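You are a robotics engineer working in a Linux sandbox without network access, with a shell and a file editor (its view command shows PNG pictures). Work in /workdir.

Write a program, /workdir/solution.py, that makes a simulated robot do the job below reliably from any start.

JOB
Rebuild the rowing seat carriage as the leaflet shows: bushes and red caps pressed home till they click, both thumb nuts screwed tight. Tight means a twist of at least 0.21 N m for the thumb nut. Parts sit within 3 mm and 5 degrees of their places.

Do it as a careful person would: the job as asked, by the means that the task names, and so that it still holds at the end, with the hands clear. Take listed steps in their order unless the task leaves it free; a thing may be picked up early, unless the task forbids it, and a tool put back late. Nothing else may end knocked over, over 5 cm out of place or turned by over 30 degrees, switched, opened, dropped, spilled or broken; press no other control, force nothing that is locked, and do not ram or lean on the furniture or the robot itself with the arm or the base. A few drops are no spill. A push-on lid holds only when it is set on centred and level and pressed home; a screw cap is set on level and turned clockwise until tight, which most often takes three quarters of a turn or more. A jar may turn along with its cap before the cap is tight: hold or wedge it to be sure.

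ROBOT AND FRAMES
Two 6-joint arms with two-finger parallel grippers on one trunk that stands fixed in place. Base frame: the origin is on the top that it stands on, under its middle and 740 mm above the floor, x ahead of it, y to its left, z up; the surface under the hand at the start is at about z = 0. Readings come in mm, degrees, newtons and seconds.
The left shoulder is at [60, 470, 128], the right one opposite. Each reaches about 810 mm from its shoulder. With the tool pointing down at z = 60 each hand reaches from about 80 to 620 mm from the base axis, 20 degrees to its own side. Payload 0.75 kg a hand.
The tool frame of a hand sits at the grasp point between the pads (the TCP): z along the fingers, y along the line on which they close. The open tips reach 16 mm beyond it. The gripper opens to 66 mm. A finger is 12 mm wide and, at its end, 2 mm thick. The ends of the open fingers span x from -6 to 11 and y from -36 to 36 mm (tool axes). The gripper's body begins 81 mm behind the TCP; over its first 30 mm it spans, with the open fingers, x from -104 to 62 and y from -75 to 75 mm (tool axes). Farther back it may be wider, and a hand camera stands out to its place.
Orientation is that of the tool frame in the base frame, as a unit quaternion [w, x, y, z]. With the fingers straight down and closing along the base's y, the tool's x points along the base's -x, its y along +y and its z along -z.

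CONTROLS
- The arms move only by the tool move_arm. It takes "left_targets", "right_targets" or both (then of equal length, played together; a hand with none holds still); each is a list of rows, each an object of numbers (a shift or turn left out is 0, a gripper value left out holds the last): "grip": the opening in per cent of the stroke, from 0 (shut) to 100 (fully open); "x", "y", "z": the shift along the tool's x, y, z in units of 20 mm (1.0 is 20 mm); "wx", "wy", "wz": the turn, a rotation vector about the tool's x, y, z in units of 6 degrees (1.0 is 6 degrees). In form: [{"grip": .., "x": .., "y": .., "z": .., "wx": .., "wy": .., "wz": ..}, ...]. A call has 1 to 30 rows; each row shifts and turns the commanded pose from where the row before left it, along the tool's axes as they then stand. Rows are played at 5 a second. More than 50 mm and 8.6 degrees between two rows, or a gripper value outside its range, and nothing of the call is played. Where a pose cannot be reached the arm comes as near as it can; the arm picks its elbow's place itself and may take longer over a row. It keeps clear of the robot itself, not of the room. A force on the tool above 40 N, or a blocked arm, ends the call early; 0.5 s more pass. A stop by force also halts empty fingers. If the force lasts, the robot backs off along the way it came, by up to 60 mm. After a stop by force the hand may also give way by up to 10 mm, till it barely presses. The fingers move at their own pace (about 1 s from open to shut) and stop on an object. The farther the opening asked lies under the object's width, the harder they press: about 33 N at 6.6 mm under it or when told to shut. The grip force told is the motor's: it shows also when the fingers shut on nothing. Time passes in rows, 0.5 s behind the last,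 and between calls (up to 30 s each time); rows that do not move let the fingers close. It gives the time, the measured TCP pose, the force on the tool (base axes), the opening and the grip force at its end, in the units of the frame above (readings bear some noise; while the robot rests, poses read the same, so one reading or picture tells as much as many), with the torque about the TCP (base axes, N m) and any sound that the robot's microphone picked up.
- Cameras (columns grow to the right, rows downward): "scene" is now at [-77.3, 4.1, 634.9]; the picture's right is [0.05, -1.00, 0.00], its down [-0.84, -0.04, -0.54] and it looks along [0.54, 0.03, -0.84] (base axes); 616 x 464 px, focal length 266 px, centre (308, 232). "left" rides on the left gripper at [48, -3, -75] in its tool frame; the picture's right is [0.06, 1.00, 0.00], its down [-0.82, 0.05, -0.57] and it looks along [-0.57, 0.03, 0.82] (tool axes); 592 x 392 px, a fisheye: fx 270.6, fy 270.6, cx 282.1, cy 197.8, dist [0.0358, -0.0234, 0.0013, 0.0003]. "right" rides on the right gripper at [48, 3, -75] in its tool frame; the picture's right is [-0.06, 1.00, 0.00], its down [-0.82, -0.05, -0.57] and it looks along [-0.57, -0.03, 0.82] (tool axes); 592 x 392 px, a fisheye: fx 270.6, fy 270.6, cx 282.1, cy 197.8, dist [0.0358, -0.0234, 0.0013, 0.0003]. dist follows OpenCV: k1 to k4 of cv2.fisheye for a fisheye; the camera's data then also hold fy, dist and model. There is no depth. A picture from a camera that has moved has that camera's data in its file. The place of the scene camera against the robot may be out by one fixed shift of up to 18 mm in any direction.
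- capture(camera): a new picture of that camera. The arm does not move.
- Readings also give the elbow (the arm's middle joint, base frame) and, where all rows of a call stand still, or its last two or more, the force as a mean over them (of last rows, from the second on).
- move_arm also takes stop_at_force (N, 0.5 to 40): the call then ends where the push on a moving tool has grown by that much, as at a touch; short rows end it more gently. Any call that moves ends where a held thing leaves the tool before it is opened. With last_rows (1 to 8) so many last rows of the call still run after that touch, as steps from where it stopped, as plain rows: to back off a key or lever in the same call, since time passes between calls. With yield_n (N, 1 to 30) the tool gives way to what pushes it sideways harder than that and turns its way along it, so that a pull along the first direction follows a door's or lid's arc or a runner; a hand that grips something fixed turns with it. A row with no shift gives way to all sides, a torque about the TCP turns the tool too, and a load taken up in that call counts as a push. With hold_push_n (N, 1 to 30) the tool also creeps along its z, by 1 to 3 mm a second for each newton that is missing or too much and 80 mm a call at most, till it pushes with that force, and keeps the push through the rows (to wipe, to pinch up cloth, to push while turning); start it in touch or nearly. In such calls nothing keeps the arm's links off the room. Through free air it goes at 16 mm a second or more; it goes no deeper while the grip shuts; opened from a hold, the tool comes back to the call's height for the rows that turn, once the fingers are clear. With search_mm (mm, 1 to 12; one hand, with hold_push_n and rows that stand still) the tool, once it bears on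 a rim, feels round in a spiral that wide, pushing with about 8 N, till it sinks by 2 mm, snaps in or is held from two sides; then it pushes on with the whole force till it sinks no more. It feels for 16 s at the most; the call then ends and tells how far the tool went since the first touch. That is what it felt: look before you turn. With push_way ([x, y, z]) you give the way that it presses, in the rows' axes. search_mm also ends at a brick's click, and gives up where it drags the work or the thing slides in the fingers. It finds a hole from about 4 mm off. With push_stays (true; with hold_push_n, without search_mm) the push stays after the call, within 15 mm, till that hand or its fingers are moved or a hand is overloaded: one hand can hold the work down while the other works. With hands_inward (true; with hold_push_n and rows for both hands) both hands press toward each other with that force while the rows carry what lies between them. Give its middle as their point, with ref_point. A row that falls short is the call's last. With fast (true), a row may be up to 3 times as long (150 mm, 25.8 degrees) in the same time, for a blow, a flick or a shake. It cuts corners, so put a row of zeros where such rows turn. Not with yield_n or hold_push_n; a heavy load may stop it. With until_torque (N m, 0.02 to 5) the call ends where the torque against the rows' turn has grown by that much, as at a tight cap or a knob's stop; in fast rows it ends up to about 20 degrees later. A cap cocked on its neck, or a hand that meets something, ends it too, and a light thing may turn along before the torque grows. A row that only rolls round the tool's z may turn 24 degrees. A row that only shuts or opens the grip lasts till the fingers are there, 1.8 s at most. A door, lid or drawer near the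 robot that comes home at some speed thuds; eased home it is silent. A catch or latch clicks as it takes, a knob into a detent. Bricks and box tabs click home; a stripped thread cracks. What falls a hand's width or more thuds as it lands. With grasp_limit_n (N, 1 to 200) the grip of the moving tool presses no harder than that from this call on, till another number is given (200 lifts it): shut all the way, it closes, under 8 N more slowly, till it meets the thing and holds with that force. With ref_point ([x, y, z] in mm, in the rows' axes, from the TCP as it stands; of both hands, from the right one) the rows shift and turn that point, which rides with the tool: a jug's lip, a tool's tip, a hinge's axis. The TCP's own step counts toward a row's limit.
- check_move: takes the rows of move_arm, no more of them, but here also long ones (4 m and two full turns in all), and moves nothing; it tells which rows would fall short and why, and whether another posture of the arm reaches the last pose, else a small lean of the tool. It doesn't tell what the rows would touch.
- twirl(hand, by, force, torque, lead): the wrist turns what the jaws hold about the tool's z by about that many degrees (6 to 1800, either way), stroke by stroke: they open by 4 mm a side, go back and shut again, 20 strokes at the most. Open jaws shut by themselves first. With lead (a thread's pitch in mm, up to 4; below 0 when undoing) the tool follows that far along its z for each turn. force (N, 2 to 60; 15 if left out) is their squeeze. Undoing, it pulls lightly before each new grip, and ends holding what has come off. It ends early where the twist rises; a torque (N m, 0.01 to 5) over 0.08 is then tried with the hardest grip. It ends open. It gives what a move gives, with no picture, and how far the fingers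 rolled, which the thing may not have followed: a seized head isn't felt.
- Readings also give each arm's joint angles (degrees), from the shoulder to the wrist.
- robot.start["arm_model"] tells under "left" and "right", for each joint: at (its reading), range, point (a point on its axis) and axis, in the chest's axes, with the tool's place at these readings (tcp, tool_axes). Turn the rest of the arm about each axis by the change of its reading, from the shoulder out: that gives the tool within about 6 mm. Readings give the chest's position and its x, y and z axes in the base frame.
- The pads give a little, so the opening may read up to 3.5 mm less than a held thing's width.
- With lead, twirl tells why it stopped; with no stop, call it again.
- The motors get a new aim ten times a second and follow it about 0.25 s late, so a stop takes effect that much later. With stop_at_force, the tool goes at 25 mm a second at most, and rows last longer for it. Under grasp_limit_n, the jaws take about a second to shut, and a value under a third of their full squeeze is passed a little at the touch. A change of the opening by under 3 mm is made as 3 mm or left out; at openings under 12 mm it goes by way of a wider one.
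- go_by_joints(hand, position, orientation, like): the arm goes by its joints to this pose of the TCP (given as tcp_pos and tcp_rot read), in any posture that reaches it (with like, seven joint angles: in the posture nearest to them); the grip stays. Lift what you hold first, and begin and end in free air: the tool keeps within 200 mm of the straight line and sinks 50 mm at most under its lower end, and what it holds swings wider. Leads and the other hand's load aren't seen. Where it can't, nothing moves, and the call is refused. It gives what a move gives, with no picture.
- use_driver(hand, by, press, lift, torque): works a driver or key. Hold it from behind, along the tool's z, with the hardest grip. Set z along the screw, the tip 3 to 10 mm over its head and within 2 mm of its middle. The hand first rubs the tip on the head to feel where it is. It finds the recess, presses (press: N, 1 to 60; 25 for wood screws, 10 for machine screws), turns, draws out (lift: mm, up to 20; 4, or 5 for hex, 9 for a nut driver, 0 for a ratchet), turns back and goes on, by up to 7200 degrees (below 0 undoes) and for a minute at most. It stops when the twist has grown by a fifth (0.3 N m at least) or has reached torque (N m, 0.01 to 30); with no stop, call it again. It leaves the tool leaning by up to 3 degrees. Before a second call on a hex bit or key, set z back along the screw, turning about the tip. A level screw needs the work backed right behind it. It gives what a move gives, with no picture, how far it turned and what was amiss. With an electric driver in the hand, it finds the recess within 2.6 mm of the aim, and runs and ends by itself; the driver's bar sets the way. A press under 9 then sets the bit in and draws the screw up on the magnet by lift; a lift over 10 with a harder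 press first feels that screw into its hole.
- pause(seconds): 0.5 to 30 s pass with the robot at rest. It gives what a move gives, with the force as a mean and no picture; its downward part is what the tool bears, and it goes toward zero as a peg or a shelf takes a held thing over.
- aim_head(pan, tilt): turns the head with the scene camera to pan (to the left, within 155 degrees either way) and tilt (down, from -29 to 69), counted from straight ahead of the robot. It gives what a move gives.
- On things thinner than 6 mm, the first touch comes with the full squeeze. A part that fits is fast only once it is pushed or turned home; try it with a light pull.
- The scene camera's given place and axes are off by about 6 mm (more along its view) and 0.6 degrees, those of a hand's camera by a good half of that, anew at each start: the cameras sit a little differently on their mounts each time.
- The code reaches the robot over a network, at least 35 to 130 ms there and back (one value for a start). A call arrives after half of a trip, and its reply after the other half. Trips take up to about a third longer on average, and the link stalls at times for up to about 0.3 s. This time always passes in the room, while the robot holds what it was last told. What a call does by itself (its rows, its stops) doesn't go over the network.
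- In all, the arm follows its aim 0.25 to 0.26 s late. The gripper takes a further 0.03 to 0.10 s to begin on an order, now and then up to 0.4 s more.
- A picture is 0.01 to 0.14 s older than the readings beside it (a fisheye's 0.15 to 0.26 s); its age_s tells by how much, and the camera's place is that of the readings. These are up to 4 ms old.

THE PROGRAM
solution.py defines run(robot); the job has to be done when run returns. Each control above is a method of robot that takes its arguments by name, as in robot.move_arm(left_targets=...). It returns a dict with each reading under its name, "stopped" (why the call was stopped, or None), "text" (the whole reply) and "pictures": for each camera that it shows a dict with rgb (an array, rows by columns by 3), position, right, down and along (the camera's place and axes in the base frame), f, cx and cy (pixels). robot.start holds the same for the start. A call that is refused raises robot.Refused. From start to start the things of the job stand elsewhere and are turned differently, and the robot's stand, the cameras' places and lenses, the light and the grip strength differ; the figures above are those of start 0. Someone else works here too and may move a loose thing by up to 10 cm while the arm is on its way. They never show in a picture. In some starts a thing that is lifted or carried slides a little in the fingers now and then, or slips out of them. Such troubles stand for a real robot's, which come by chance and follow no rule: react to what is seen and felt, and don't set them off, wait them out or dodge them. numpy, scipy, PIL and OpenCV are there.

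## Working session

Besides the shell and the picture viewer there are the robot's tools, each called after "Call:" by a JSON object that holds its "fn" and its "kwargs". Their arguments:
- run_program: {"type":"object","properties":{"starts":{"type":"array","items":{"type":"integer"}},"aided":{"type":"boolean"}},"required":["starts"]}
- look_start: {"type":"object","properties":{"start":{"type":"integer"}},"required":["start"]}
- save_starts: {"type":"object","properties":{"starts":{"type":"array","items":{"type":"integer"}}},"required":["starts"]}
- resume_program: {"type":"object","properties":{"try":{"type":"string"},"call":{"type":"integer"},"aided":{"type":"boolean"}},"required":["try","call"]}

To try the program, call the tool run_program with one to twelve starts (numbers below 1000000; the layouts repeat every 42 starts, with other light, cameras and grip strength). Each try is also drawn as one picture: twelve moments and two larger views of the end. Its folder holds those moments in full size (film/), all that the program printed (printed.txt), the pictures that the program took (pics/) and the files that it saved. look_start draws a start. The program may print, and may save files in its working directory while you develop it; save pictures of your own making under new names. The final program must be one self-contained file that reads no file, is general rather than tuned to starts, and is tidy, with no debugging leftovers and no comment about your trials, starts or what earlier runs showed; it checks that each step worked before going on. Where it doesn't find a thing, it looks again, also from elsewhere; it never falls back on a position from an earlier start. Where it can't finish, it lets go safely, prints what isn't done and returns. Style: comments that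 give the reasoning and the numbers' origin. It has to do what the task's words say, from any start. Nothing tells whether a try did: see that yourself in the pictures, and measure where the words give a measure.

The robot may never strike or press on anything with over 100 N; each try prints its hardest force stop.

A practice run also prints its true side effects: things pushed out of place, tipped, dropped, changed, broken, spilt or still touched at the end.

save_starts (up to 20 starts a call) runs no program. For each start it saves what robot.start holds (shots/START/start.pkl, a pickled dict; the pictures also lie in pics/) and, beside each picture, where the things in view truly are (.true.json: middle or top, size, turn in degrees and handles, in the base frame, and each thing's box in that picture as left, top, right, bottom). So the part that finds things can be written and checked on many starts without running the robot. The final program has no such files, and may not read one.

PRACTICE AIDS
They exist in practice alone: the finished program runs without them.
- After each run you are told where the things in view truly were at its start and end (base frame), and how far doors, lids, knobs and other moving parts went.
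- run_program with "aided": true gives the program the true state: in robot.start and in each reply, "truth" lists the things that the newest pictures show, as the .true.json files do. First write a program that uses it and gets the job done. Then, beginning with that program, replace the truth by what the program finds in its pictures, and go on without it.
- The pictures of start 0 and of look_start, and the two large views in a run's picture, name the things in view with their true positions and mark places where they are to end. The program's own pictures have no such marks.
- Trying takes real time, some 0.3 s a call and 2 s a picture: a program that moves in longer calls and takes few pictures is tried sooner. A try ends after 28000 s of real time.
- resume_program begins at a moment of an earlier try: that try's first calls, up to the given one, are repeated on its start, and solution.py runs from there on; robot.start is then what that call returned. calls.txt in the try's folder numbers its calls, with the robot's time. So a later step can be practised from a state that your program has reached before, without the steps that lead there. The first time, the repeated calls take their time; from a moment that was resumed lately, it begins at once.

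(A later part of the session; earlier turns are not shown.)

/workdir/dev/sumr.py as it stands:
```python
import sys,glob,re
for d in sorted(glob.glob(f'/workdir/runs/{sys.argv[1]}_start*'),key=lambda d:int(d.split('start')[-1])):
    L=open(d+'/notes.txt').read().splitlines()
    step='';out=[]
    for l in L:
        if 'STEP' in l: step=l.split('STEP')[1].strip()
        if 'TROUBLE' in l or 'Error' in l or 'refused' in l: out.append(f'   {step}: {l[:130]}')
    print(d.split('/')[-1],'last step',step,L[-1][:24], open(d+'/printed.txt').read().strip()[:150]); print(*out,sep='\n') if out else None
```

Call:
{"fn": "run_program", "kwargs": {"starts": [45,53,48,56,57,58,59,60,61,62,63,64], "aided": true}}

```text
start 45: the program ran to its end; ended at 1041 s after 624 calls; force stops 0; side effects: none; picture: runs/027_start45/film.png
truly, at the start (base frame, mm): side plate middle [430.0, -360.0, 25.0], turned 103.0 degrees; spacer ring middle [332.0, 90.0, 4.0], turned 57.0 degrees; seat roller middle [393.0, 114.0, 25.0], turned -64.0 degrees; guide roller middle [191.0, 200.0, 11.0], turned -174.0 degrees; spacer sleeve middle [335.0, 186.0, 20.0], turned 0.0 degrees; spacer ring middle [153.0, -43.0, 4.0], turned 11.0 degrees; seat roller middle [273.0, 318.0, 25.0], turned 44.0 degrees; guide roller middle [248.0, 249.0, 11.0], turned -97.0 degrees; spacer sleeve middle [382.0, 207.0, 20.0], turned -113.0 degrees; bronze bush middle [486.0, -87.0, 8.0], turned 4.0 degrees; thumb nut middle [221.0, -464.0, 13.0], turned 75.0 degrees; push cap middle [296.0, -442.0, 8.0], turned -35.0 degrees; bronze bush middle [442.0, -37.0, 8.0], turned 76.0 degrees; thumb nut middle [175.0, -215.0, 13.0], turned -71.0 degrees; push cap middle [428.0, -158.0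, 8.0], turned -80.0 degrees; carriage frame middle [317.0, -80.0, 55.0], turned -90.0 degrees
truly, at the end (base frame, mm): side plate middle [317.0, -80.0, 102.0], turned -90.0 degrees; seat roller middle [330.0, -9.0, 61.0], turned 57.0 degrees; guide roller middle [280.0, -44.0, 39.0], turned 101.0 degrees; spacer sleeve middle [281.0, -44.0, 70.0], turned -166.0 degrees; seat roller middle [331.0, -150.0, 61.0], turned 17.0 degrees; guide roller middle [281.0, -116.0, 39.0], turned 162.0 degrees; spacer sleeve middle [281.0, -116.0, 70.0], turned -148.0 degrees; bronze bush middle [330.0, -9.0, 82.0], turned 40.0 degrees; thumb nut middle [331.0, -10.0, 107.0], turned 139.0 degrees; push cap middle [281.0, -44.0, 103.0], turned -79.0 degrees; thumb nut middle [331.0, -150.0, 107.0], turned 16.0 degrees; push cap middle [281.0, -116.0, 103.0], turned -72.0 degrees; yellow plate middle [405.0, 472.0, 59.0], turned 93.0 degrees; green plate middle [405.0, 564.0, 65.0], turned -98.0 degrees; blue plate middle [405.0, 380.0, 53.0], turned 90.0 degrees; star nut middle [405.0, 426.0, 38.0], turned 0.0 degrees

start 53: the program ran to its end; ended at 1031 s after 617 calls; force stops 2, the hardest at 44 N; side effects: none; picture: runs/027_start53/film.png
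truly, at the start (base frame, mm): side plate middle [326.0, -433.0, 20.0], turned -173.0 degrees; spacer ring middle [123.0, 263.0, 4.0], turned -92.0 degrees; seat roller middle [217.0, 153.0, 25.0], turned 60.0 degrees; guide roller middle [208.0, 222.0, 11.0], turned 36.0 degrees; spacer sleeve middle [308.0, 211.0, 20.0], turned 94.0 degrees; spacer ring middle [117.0, 23.0, 4.0], turned -110.0 degrees; seat roller middle [447.0, 255.0, 25.0], turned 22.0 degrees; guide roller middle [359.0, 69.0, 11.0], turned 142.0 degrees; spacer sleeve middle [46.0, 128.0, 20.0], turned -15.0 degrees; bronze bush middle [263.0, 332.0, 8.0], turned -82.0 degrees; thumb nut middle [228.0, -279.0, 13.0], turned -107.0 degrees; push cap middle [85.0, -338.0, 8.0], turned 176.0 degrees; bronze bush middle [437.0, 141.0, 8.0], turned -33.0 degrees; thumb nut middle [422.0, -88.0, 13.0], turned 101.0 degrees; push cap middle [380.0, -169.0, 8.0], turned -116.0 degrees; blue plate middle [355.0, 380.0, 53.0], turned 90.0 degrees
truly, at the end (base frame, mm): side plate middle [267.0, -79.0, 102.0], turned -90.0 degrees; spacer ring middle [280.0, -150.0, 32.0], turned -93.0 degrees; guide roller middle [229.0, -116.0, 39.0], turned 51.0 degrees; spacer sleeve middle [230.0, -43.0, 70.0], turned -39.0 degrees; seat roller middle [280.0, -150.0, 61.0], turned -25.0 degrees; guide roller middle [230.0, -43.0, 39.0], turned 44.0 degrees; spacer sleeve middle [229.0, -116.0, 70.0], turned -27.0 degrees; bronze bush middle [280.0, -150.0, 82.0], turned -61.0 degrees; thumb nut middle [280.0, -10.0, 107.0], turned 92.0 degrees; push cap middle [230.0, -44.0, 103.0], turned 53.0 degrees; thumb nut middle [280.0, -150.0, 107.0], turned -165.0 degrees; push cap middle [230.0, -116.0, 103.0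], turned -129.0 degrees; yellow plate middle [355.0, 472.0, 59.0], turned 93.0 degrees; green plate middle [355.0, 564.0, 65.0], turned -98.0 degrees; blue plate middle [355.0, 380.0, 53.0], turned 90.0 degrees; star nut middle [355.0, 426.0, 38.0], turned 0.0 degrees

start 48: the program ran to its end; ended at 701 s after 416 calls; force stops 0; side effects: none; picture: runs/027_start48/film.png
truly, at the start (base frame, mm): side plate middle [243.0, -409.0, 11.0], turned -38.0 degrees; spacer ring middle [340.0, 131.0, 4.0], turned -140.0 degrees; seat roller middle [471.0, 89.0, 25.0], turned -143.0 degrees; guide roller middle [183.0, 69.0, 11.0], turned 130.0 degrees; spacer sleeve middle [224.0, 163.0, 20.0], turned -54.0 degrees; spacer ring middle [281.0, 259.0, 4.0], turned 120.0 degrees; seat roller middle [449.0, -33.0, 25.0], turned -159.0 degrees; guide roller middle [331.0, 316.0, 11.0], turned 77.0 degrees; spacer sleeve middle [176.0, 170.0, 20.0], turned 140.0 degrees; bronze bush middle [573.0, 252.0, 8.0], turned -6.0 degrees; thumb nut middle [313.0, 74.0, 13.0], turned 48.0 degrees; push cap middle [238.0, -222.0, 8.0], turned 76.0 degrees; bronze bush middle [480.0, 199.0, 8.0], turned -168.0 degrees; thumb nut middle [145.0, -110.0, 13.0], turned -117.0 degrees; push cap middle [428.0, -167.0, 8.0], turned 46.0 degrees; carriage frame middle [317.0, -80.0, 55.0], turned -90.0 degrees
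truly, at the end (base frame, mm): side plate middle [263.0, -418.0, 11.0], turned -36.0 degrees; seat roller middle [330.0, -149.0, 61.0], turned -145.0 degrees; guide roller middle [281.0, -43.0, 39.0], turned 71.0 degrees; spacer sleeve middle [280.0, -116.0, 70.0], turned -110.0 degrees; seat roller middle [331.0, -9.0, 61.0], turned 121.0 degrees; guide roller middle [281.0, -115.0, 39.0], turned -29.0 degrees; spacer sleeve middle [280.0, -43.0, 70.0], turned 0.0 degrees; bronze bush middle [331.0, -9.0, 82.0], turned 116.0 degrees; thumb nut middle [313.0, 74.0, 13.0], turned 48.0 degrees; push cap middle [238.0, -222.0, 8.0], turned 76.0 degrees; bronze bush middle [330.0, -149.0, 82.0], turned 150.0 degrees; thumb nut middle [145.0, -110.0, 13.0], turned -117.0 degrees; push cap middle [428.0, -167.0, 8.0], turned 46.0 degrees; yellow plate middle [405.0, 472.0, 59.0], turned 93.0 degrees; green plate middle [405.0, 564.0, 65.0], turned -97.0 degrees; blue plate middle [405.0, 380.0, 53.0], turned 91.0 degrees
Stopped: the side plate is not seen in the fingers. Not done: side plate, thumb nut, thumb nut, push cap, push cap.

start 56: the program ran to its end; ended at 1248 s after 739 calls; force stops 0; side effects: none; picture: runs/027_start56/film.png
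truly, at the start (base frame, mm): side plate middle [402.0, -334.0, 25.0], turned -32.0 degrees; spacer ring middle [111.0, 299.0, 4.0], turned 148.0 degrees; seat roller middle [581.0, 254.0, 25.0], turned -127.0 degrees; guide roller middle [312.0, 176.0, 11.0], turned -45.0 degrees; spacer sleeve middle [498.0, -14.0, 20.0], turned 107.0 degrees; spacer ring middle [347.0, 253.0, 4.0], turned -148.0 degrees; seat roller middle [471.0, 104.0, 25.0], turned -63.0 degrees; guide roller middle [393.0, 175.0, 11.0], turned 44.0 degrees; spacer sleeve middle [264.0, 244.0, 20.0], turned 166.0 degrees; bronze bush middle [478.0, -142.0, 8.0], turned -8.0 degrees; thumb nut middle [145.0, -171.0, 13.0], turned -55.0 degrees; push cap middle [434.0, -205.0, 8.0], turned -59.0 degrees; bronze bush middle [427.0, 1.0, 8.0], turned -6.0 degrees; thumb nut middle [290.0, 82.0, 13.0], turned 30.0 degrees; push cap middle [108.0, -32.0, 8.0], turned -65.0 degrees; carriage frame middle [317.0, -80.0, 55.0], turned -90.0 degrees
truly, at the end (base frame, mm): side plate middle [318.0, -79.0, 102.0], turned -90.0 degrees; guide roller middle [281.0, -115.0, 39.0], turned -147.0 degrees; spacer sleeve middle [281.0, -115.0, 70.0], turned 124.0 degrees; seat roller middle [330.0, -149.0, 61.0], turned 23.0 degrees; guide roller middle [281.0, -44.0, 39.0], turned -50.0 degrees; thumb nut middle [331.0, -9.0, 107.0], turned -136.0 degrees; push cap middle [280.0, -116.0, 105.0], turned -19.0 degrees; thumb nut middle [331.0, -149.0, 107.0], turned 105.0 degrees; push cap middle [281.0, -43.0, 103.0], turned -126.0 degrees; yellow plate middle [405.0, 472.0, 59.0], turned 93.0 degrees; green plate middle [405.0, 564.0, 65.0], turned -97.0 degrees; blue plate middle [405.0, 380.0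, 53.0], turned 91.0 degrees; star nut middle [405.0, 426.0, 38.0], turned 0.0 degrees; rubber washer middle [405.0, 518.0, 36.0], turned 90.0 degrees; dumbbell bar middle [255.0, 730.0, 92.0], turned -90.0 degrees; white plate middle [405.0, 610.0, 48.0], turned -90.0 degrees

start 57: the program ran to its end; ended at 950 s after 585 calls; force stops 1, the hardest at 43 N; side effects: none; picture: runs/027_start57/film.png
truly, at the start (base frame, mm): side plate middle [448.0, -487.0, 20.0], turned 30.0 degrees; spacer ring middle [448.0, 144.0, 4.0], turned 105.0 degrees; seat roller middle [296.0, 46.0, 25.0], turned 65.0 degrees; guide roller middle [417.0, 192.0, 11.0], turned 96.0 degrees; spacer sleeve middle [152.0, 181.0, 20.0], turned -145.0 degrees; spacer ring middle [342.0, 219.0, 4.0], turned 73.0 degrees; seat roller middle [315.0, -300.0, 25.0], turned -162.0 degrees; guide roller middle [53.0, 114.0, 11.0], turned 101.0 degrees; spacer sleeve middle [165.0, 131.0, 20.0], turned -83.0 degrees; bronze bush middle [313.0, 156.0, 8.0], turned 25.0 degrees; thumb nut middle [151.0, -114.0, 13.0], turned -99.0 degrees; push cap middle [267.0, -406.0, 8.0], turned 23.0 degrees; bronze bush middle [438.0, -14.0, 8.0], turned -120.0 degrees; thumb nut middle [144.0, -371.0, 13.0], turned -60.0 degrees; push cap middle [208.0, -451.0, 8.0], turned -84.0 degrees; carriage frame middle [317.0, -130.0, 55.0], turned -90.0 degrees
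truly, at the end (base frame, mm): side plate middle [317.0, -130.0, 102.0], turned -90.0 degrees; seat roller middle [330.0, -199.0, 61.0], turned 96.0 degrees; guide roller middle [280.0, -94.0, 39.0], turned 13.0 degrees; spacer sleeve middle [280.0, -94.0, 70.0], turned 106.0 degrees; seat roller middle [330.0, -59.0, 61.0], turned 138.0 degrees; guide roller middle [280.0, -165.0, 39.0], turned 145.0 degrees; spacer sleeve middle [280.0, -165.0, 70.0], turned -99.0 degrees; bronze bush middle [330.0, -59.0, 82.0], turned -141.0 degrees; thumb nut middle [330.0, -59.0, 107.0], turned 91.0 degrees; push cap middle [280.0, -93.0, 103.0], turned -41.0 degrees; bronze bush middle [330.0, -199.0, 82.0], turned -64.0 degrees; thumb nut middle [330.0, -199.0, 107.0], turned 16.0 degrees; push cap middle [280.0, -165.0, 103.0], turned -39.0 degrees; dumbbell bar middle [255.0, 680.0, 92.0], turned -90.0 degrees; green plate middle [405.0, 514.0, 65.0], turned -97.0 degrees; yellow plate middle [405.0, 422.0, 59.0], turned 93.0 degrees

start 58: the program ran to its end; ended at 937 s after 591 calls; force stops 2, the hardest at 49 N; side effects: none; picture: runs/027_start58/film.png
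truly, at the start (base frame, mm): side plate middle [356.0, -416.0, 24.0], turned 8.0 degrees; spacer ring middle [426.0, 178.0, 4.0], turned -65.0 degrees; seat roller middle [-5.0, 119.0, 25.0], turned -119.0 degrees; guide roller middle [232.0, 61.0, 11.0], turned -132.0 degrees; spacer sleeve middle [244.0, 165.0, 20.0], turned -83.0 degrees; spacer ring middle [355.0, -3.0, 4.0], turned 142.0 degrees; seat roller middle [237.0, -298.0, 25.0], turned -13.0 degrees; guide roller middle [288.0, 257.0, 11.0], turned -77.0 degrees; spacer sleeve middle [176.0, 184.0, 20.0], turned 134.0 degrees; bronze bush middle [82.0, 67.0, 8.0], turned -1.0 degrees; thumb nut middle [46.0, -88.0, 13.0], turned -148.0 degrees; push cap middle [177.0, -238.0, 8.0], turned 98.0 degrees; bronze bush middle [474.0, 194.0, 8.0], turned 159.0 degrees; thumb nut middle [78.0, -272.0, 13.0], turned -58.0 degrees; push cap middle [371.0, -203.0, 8.0], turned -81.0 degrees; carriage leaflet middle [541.0, -99.0, 133.0], turned -93.0 degrees
truly, at the end (base frame, mm): side plate middle [267.0, -129.0, 102.0], turned -90.0 degrees; seat roller middle [280.0, -200.0, 61.0], turned -62.0 degrees; guide roller middle [230.0, -93.0, 39.0], turned 167.0 degrees; seat roller middle [280.0, -60.0, 61.0], turned -73.0 degrees; guide roller middle [230.0, -165.0, 39.0], turned -16.0 degrees; spacer sleeve middle [230.0, -165.0, 70.0], turned 113.0 degrees; bronze bush middle [280.0, -60.0, 82.0], turned 179.0 degrees; thumb nut middle [280.0, -199.0, 107.0], turned 150.0 degrees; push cap middle [230.0, -93.0, 103.0], turned 49.0 degrees; bronze bush middle [280.0, -200.0, 82.0], turned 151.0 degrees; thumb nut middle [280.0, -59.0, 107.0], turned 138.0 degrees; push cap middle [230.0, -165.0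, 103.0], turned -139.0 degrees; green plate middle [355.0, 514.0, 65.0], turned -97.0 degrees; yellow plate middle [355.0, 422.0, 59.0], turned 93.0 degrees; dumbbell bar middle [205.0, 680.0, 92.0], turned -90.0 degrees; rubber washer middle [355.0, 468.0, 36.0], turned 90.0 degrees

start 59: the program ran to its end; ended at 971 s after 582 calls; force stops 0; side effects: none; picture: runs/027_start59/film.png
truly, at the start (base frame, mm): side plate middle [433.0, -353.0, 25.0], turned 95.0 degrees; spacer ring middle [432.0, 118.0, 4.0], turned -160.0 degrees; seat roller middle [309.0, 192.0, 25.0], turned -83.0 degrees; guide roller middle [156.0, 303.0, 11.0], turned 155.0 degrees; spacer sleeve middle [352.0, 71.0, 20.0], turned -85.0 degrees; spacer ring middle [289.0, 64.0, 4.0], turned -115.0 degrees; seat roller middle [224.0, 126.0, 25.0], turned 153.0 degrees; guide roller middle [182.0, 8.0, 11.0], turned 180.0 degrees; spacer sleeve middle [380.0, 265.0, 20.0], turned -51.0 degrees; bronze bush middle [529.0, 195.0, 8.0], turned -122.0 degrees; thumb nut middle [140.0, -85.0, 13.0], turned -103.0 degrees; push cap middle [493.0, -179.0, 8.0], turned 163.0 degrees; bronze bush middle [485.0, 87.0, 8.0], turned -127.0 degrees; thumb nut middle [239.0, -242.0, 13.0], turned 162.0 degrees; push cap middle [258.0, -377.0, 8.0], turned 37.0 degrees; carriage frame middle [317.0, -80.0, 55.0], turned -90.0 degrees
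truly, at the end (base frame, mm): side plate middle [317.0, -80.0, 102.0], turned -90.0 degrees; seat roller middle [330.0, -149.0, 61.0], turned -115.0 degrees; guide roller middle [280.0, -115.0, 39.0], turned 66.0 degrees; spacer sleeve middle [280.0, -116.0, 70.0], turned -134.0 degrees; seat roller middle [330.0, -10.0, 61.0], turned 23.0 degrees; guide roller middle [280.0, -44.0, 39.0], turned 120.0 degrees; spacer sleeve middle [280.0, -43.0, 70.0], turned 162.0 degrees; bronze bush middle [330.0, -10.0, 82.0], turned 68.0 degrees; thumb nut middle [330.0, -150.0, 107.0], turned -32.0 degrees; push cap middle [280.0, -115.0, 103.0], turned 76.0 degrees; thumb nut middle [330.0, -10.0, 107.0], turned 0.0 degrees; push cap middle [280.0, -43.0, 103.0], turned -25.0 degrees; yellow plate middle [405.0, 472.0, 59.0], turned 93.0 degrees; green plate middle [405.0, 564.0, 65.0], turned -97.0 degrees; blue plate middle [405.0, 380.0, 53.0], turned 91.0 degrees; star nut middle [405.0, 426.0, 38.0], turned 0.0 degrees

start 60: the program ran to its end; ended at 1012 s after 598 calls; force stops 1, the hardest at 42 N; side effects: none; picture: runs/027_start60/film.png
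truly, at the start (base frame, mm): side plate middle [442.0, -330.0, 25.0], turned -88.0 degrees; spacer ring middle [126.0, 159.0, 4.0], turned 32.0 degrees; seat roller middle [331.0, 264.0, 25.0], turned -13.0 degrees; guide roller middle [284.0, 71.0, 11.0], turned 22.0 degrees; spacer sleeve middle [491.0, 196.0, 20.0], turned 85.0 degrees; spacer ring middle [457.0, 58.0, 4.0], turned -37.0 degrees; seat roller middle [155.0, -61.0, 25.0], turned 66.0 degrees; guide roller middle [458.0, -70.0, 11.0], turned -50.0 degrees; spacer sleeve middle [412.0, 245.0, 20.0], turned 106.0 degrees; bronze bush middle [562.0, 208.0, 8.0], turned 150.0 degrees; thumb nut middle [271.0, -457.0, 13.0], turned 99.0 degrees; push cap middle [417.0, -192.0, 8.0], turned -113.0 degrees; bronze bush middle [415.0, 118.0, 8.0], turned -148.0 degrees; thumb nut middle [190.0, -255.0, 13.0], turned 96.0 degrees; push cap middle [490.0, -138.0, 8.0], turned 165.0 degrees; carriage frame middle [317.0, -80.0, 55.0], turned -90.0 degrees
truly, at the end (base frame, mm): side plate middle [317.0, -80.0, 102.0], turned -90.0 degrees; seat roller middle [330.0, -10.0, 61.0], turned -128.0 degrees; guide roller middle [280.0, -116.0, 39.0], turned -61.0 degrees; spacer sleeve middle [281.0, -44.0, 70.0], turned -100.0 degrees; spacer ring middle [330.0, -149.0, 32.0], turned -39.0 degrees; seat roller middle [330.0, -149.0, 61.0], turned 81.0 degrees; guide roller middle [280.0, -44.0, 39.0], turned -82.0 degrees; spacer sleeve middle [280.0, -116.0, 70.0], turned 44.0 degrees; bronze bush middle [330.0, -149.0, 82.0], turned 53.0 degrees; thumb nut middle [330.0, -10.0, 107.0], turned -1.0 degrees; push cap middle [280.0, -44.0, 103.0], turned -159.0 degrees; thumb nut middle [330.0, -150.0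, 107.0], turned -164.0 degrees; push cap middle [280.0, -116.0, 103.0], turned 78.0 degrees; yellow plate middle [405.0, 472.0, 59.0], turned 93.0 degrees; green plate middle [405.0, 564.0, 65.0], turned -97.0 degrees; blue plate middle [405.0, 380.0, 53.0], turned 91.0 degrees

start 61: the program ran to its end; ended at 972 s after 570 calls; force stops 1, the hardest at 41 N; side effects: none; picture: runs/027_start61/film.png
truly, at the start (base frame, mm): side plate middle [396.0, -281.0, 26.0], turned 20.0 degrees; spacer ring middle [295.0, 309.0, 4.0], turned 55.0 degrees; seat roller middle [125.0, 289.0, 25.0], turned -15.0 degrees; guide roller middle [182.0, 88.0, 11.0], turned 64.0 degrees; spacer sleeve middle [457.0, -71.0, 20.0], turned 79.0 degrees; spacer ring middle [283.0, 136.0, 4.0], turned -70.0 degrees; seat roller middle [473.0, 256.0, 25.0], turned -153.0 degrees; guide roller middle [422.0, 133.0, 11.0], turned -130.0 degrees; spacer sleeve middle [480.0, 197.0, 20.0], turned 133.0 degrees; bronze bush middle [299.0, 235.0, 8.0], turned -86.0 degrees; thumb nut middle [215.0, -369.0, 13.0], turned -14.0 degrees; push cap middle [324.0, -299.0, 8.0], turned 166.0 degrees; bronze bush middle [471.0, -132.0, 8.0], turned 63.0 degrees; thumb nut middle [133.0, -154.0, 13.0], turned -35.0 degrees; push cap middle [350.0, -397.0, 8.0], turned 14.0 degrees; carriage frame middle [317.0, -80.0, 55.0], turned -90.0 degrees
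truly, at the end (base frame, mm): side plate middle [317.0, -79.0, 102.0], turned -90.0 degrees; spacer ring middle [330.0, -150.0, 32.0], turned 60.0 degrees; seat roller middle [330.0, -150.0, 61.0], turned 19.0 degrees; guide roller middle [280.0, -43.0, 39.0], turned -12.0 degrees; spacer sleeve middle [281.0, -43.0, 70.0], turned 35.0 degrees; seat roller middle [330.0, -9.0, 61.0], turned 81.0 degrees; guide roller middle [280.0, -116.0, 39.0], turned 129.0 degrees; spacer sleeve middle [280.0, -115.0, 70.0], turned 73.0 degrees; bronze bush middle [330.0, -150.0, 82.0], turned -89.0 degrees; thumb nut middle [330.0, -10.0, 107.0], turned -131.0 degrees; push cap middle [280.0, -116.0, 103.0], turned -179.0 degrees; thumb nut middle [330.0, -150.0, 107.0], turned 15.0 degrees; push cap middle [280.0, -44.0, 103.0], turned -32.0 degrees; yellow plate middle [405.0, 472.0, 59.0], turned 93.0 degrees; green plate middle [405.0, 564.0, 65.0], turned -98.0 degrees; blue plate middle [405.0, 380.0, 53.0], turned 90.0 degrees

start 62: the program ran to its end; ended at 941 s after 571 calls; force stops 2, the hardest at 42 N; side effects: none; picture: runs/027_start62/film.png
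truly, at the start (base frame, mm): side plate middle [426.0, -370.0, 24.0], turned 4.0 degrees; spacer ring middle [187.0, 17.0, 4.0], turned -72.0 degrees; seat roller middle [91.0, 314.0, 25.0], turned 71.0 degrees; guide roller middle [135.0, 109.0, 11.0], turned -98.0 degrees; spacer sleeve middle [167.0, -44.0, 20.0], turned -153.0 degrees; spacer ring middle [250.0, 239.0, 4.0], turned -93.0 degrees; seat roller middle [511.0, 175.0, 25.0], turned -96.0 degrees; guide roller middle [424.0, 135.0, 11.0], turned 92.0 degrees; spacer sleeve middle [464.0, 87.0, 20.0], turned 120.0 degrees; bronze bush middle [434.0, -65.0, 8.0], turned -57.0 degrees; thumb nut middle [193.0, -418.0, 13.0], turned -146.0 degrees; push cap middle [308.0, -271.0, 8.0], turned 114.0 degrees; bronze bush middle [485.0, -225.0, 8.0], turned 145.0 degrees; thumb nut middle [240.0, -248.0, 13.0], turned -6.0 degrees; push cap middle [183.0, -115.0, 8.0], turned 67.0 degrees; carriage frame middle [317.0, -80.0, 55.0], turned -90.0 degrees
truly, at the end (base frame, mm): side plate middle [317.0, -80.0, 102.0], turned -90.0 degrees; seat roller middle [330.0, -10.0, 61.0], turned -75.0 degrees; guide roller middle [280.0, -44.0, 39.0], turned 53.0 degrees; spacer sleeve middle [280.0, -44.0, 70.0], turned 102.0 degrees; spacer ring middle [330.0, -150.0, 32.0], turned -86.0 degrees; seat roller middle [330.0, -150.0, 61.0], turned -77.0 degrees; guide roller middle [280.0, -116.0, 39.0], turned -15.0 degrees; spacer sleeve middle [280.0, -116.0, 70.0], turned 75.0 degrees; thumb nut middle [330.0, -150.0, 107.0], turned -124.0 degrees; push cap middle [280.0, -43.0, 105.0], turned 52.0 degrees; bronze bush middle [330.0, -150.0, 82.0], turned 128.0 degrees; thumb nut middle [330.0, -10.0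, 107.0], turned 50.0 degrees; push cap middle [280.0, -116.0, 103.0], turned -25.0 degrees; yellow plate middle [405.0, 472.0, 59.0], turned 93.0 degrees; green plate middle [405.0, 564.0, 65.0], turned -98.0 degrees; blue plate middle [405.0, 380.0, 53.0], turned 90.0 degrees

start 63: the program ran to its end; ended at 890 s after 531 calls; force stops 0; side effects: none; picture: runs/027_start63/film.png
truly, at the start (base frame, mm): side plate middle [495.0, -409.0, 22.0], turned 164.0 degrees; spacer ring middle [148.0, -68.0, 4.0], turned -123.0 degrees; seat roller middle [390.0, 131.0, 25.0], turned -49.0 degrees; guide roller middle [67.0, 228.0, 11.0], turned -58.0 degrees; spacer sleeve middle [467.0, 118.0, 20.0], turned 162.0 degrees; spacer ring middle [181.0, 277.0, 4.0], turned -20.0 degrees; seat roller middle [292.0, 96.0, 25.0], turned -175.0 degrees; guide roller middle [482.0, 166.0, 11.0], turned -98.0 degrees; spacer sleeve middle [422.0, -25.0, 20.0], turned 113.0 degrees; bronze bush middle [354.0, 300.0, 8.0], turned 166.0 degrees; thumb nut middle [199.0, -323.0, 13.0], turned 168.0 degrees; push cap middle [346.0, -256.0, 8.0], turned 43.0 degrees; bronze bush middle [201.0, -94.0, 8.0], turned -175.0 degrees; thumb nut middle [139.0, -157.0, 13.0], turned 39.0 degrees; push cap middle [431.0, -173.0, 8.0], turned 158.0 degrees; carriage frame middle [317.0, -80.0, 55.0], turned -90.0 degrees
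truly, at the end (base frame, mm): side plate middle [317.0, -79.0, 102.0], turned -90.0 degrees; seat roller middle [331.0, -149.0, 61.0], turned -79.0 degrees; guide roller middle [281.0, -43.0, 39.0], turned -90.0 degrees; spacer sleeve middle [281.0, -116.0, 70.0], turned 101.0 degrees; seat roller middle [331.0, -9.0, 61.0], turned 62.0 degrees; guide roller middle [280.0, -115.0, 39.0], turned 149.0 degrees; thumb nut middle [331.0, -9.0, 107.0], turned 46.0 degrees; push cap middle [281.0, -43.0, 103.0], turned 55.0 degrees; bronze bush middle [331.0, -9.0, 82.0], turned 6.0 degrees; thumb nut middle [331.0, -149.0, 107.0], turned 104.0 degrees; push cap middle [281.0, -115.0, 103.0], turned -97.0 degrees; yellow plate middle [405.0, 472.0, 59.0], turned 93.0 degrees; green plate middle [405.0, 564.0, 65.0], turned -97.0 degrees; blue plate middle [405.0, 380.0, 53.0], turned 91.0 degrees; star nut middle [405.0, 426.0, 38.0], turned 0.0 degrees; rubber washer middle [405.0, 518.0, 36.0], turned 90.0 degrees

start 64: the program ran to its end; ended at 900 s after 562 calls; force stops 0; side effects: none; picture: runs/027_start64/film.png
truly, at the start (base frame, mm): side plate middle [450.0, -411.0, 21.0], turned 178.0 degrees; spacer ring middle [343.0, 98.0, 4.0], turned 63.0 degrees; seat roller middle [176.0, -29.0, 25.0], turned -13.0 degrees; guide roller middle [353.0, 289.0, 11.0], turned 158.0 degrees; spacer sleeve middle [425.0, 142.0, 20.0], turned 23.0 degrees; spacer ring middle [461.0, 23.0, 4.0], turned 0.0 degrees; seat roller middle [158.0, -130.0, 25.0], turned 166.0 degrees; guide roller middle [233.0, 187.0, 11.0], turned -174.0 degrees; spacer sleeve middle [276.0, 133.0, 20.0], turned 174.0 degrees; bronze bush middle [494.0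, -72.0, 8.0], turned -159.0 degrees; thumb nut middle [305.0, -343.0, 13.0], turned 84.0 degrees; push cap middle [196.0, -385.0, 8.0], turned -73.0 degrees; bronze bush middle [462.0, -228.0, 8.0], turned 32.0 degrees; thumb nut middle [94.0, -177.0, 13.0], turned -165.0 degrees; push cap middle [479.0, -131.0, 8.0], turned 66.0 degrees; carriage frame middle [317.0, -80.0, 55.0], turned -90.0 degrees
truly, at the end (base frame, mm): side plate middle [317.0, -80.0, 102.0], turned -90.0 degrees; seat roller middle [330.0, -10.0, 61.0], turned -104.0 degrees; guide roller middle [280.0, -116.0, 39.0], turned 40.0 degrees; spacer sleeve middle [279.0, -116.0, 70.0], turned -56.0 degrees; seat roller middle [329.0, -150.0, 61.0], turned -165.0 degrees; guide roller middle [280.0, -44.0, 39.0], turned 93.0 degrees; spacer sleeve middle [280.0, -43.0, 70.0], turned 20.0 degrees; thumb nut middle [330.0, -150.0, 107.0], turned -165.0 degrees; push cap middle [280.0, -44.0, 103.0], turned -147.0 degrees; bronze bush middle [330.0, -10.0, 82.0], turned -119.0 degrees; thumb nut middle [330.0, -10.0, 107.0], turned -45.0 degrees; push cap middle [280.0, -116.0, 103.0], turned 34.0 degrees; yellow plate middle [405.0, 472.0, 59.0], turned 93.0 degrees; green plate middle [405.0, 564.0, 65.0], turned -98.0 degrees; blue plate middle [405.0, 380.0, 53.0], turned 90.0 degrees; star nut middle [405.0, 426.0, 38.0], turned 0.0 degrees
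```

```bash
cd /workdir && python3 dev/sumr.py 027
```

```text
027_start45 last step 14 push cap [623 p124 t1038]    chec 
027_start48 last step 10 side plate [412 p103 t694]    reach Stopped: the side plate is not seen in the fingers. Not done: side plate, thumb nut, thumb nut, push cap, push cap.
   10 side plate: [397 p94 t678] TROUBLE the side plate is not seen in the fingers 
   10 side plate: [400 p95 t681] TROUBLE the side plate is not seen in the fingers 
   10 side plate: [401 p96 t681] TROUBLE the side plate is not seen in the fingers 
   10 side plate: [402 p97 t681] TROUBLE the side plate is not seen in the fingers 
   10 side plate: [403 p98 t681] TROUBLE the side plate is not seen in the fingers 
   10 side plate: [404 p99 t681] TROUBLE the side plate is not seen in the fingers 
   10 side plate: [405 p100 t681] TROUBLE the side plate is not seen in the fingers 
   10 side plate: [406 p101 t681] TROUBLE the side plate is not seen in the fingers 
   10 side plate: [407 p102 t681] TROUBLE the side plate is not seen in the fingers 
   10 side plate: [408 p103 t681] TROUBLE the side plate is not seen in the fingers 
027_start53 last step 14 push cap [615 p134 t1027]    chec 
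   11 thumb nut: [432 p106 t727] TROUBLE the thumb nut has not taken its thread 
027_start56 last step 14 push cap [737 p159 t1243]    chec 
   11 thumb nut: [473 p116 t807] TROUBLE the thumb nut has not taken its thread 
   11 thumb nut: [488 p122 t832] TROUBLE the thumb nut has slipped from the fingers 
   11 thumb nut: [502 p125 t858] TROUBLE the thumb nut has not taken its thread 
027_start57 last step 14 push cap [583 p122 t945]    check 
   12 thumb nut: [469 p102 t770] TROUBLE the arm is in its own way 
027_start58 last step 14 push cap [589 p126 t933]    check 
027_start59 last step 14 push cap [580 p119 t966]    check 
027_start60 last step 14 push cap [597 p122 t1008]    chec 
027_start61 last step 14 push cap [568 p116 t967]    check 
027_start62 last step 14 push cap [570 p118 t937]    check 
027_start63 last step 14 push cap [530 p113 t886]    check 
027_start64 last step 14 push cap [561 p121 t896]    check 
   11 thumb nut: [392 p98 t621] TROUBLE the thumb nut has not taken its thread 
```

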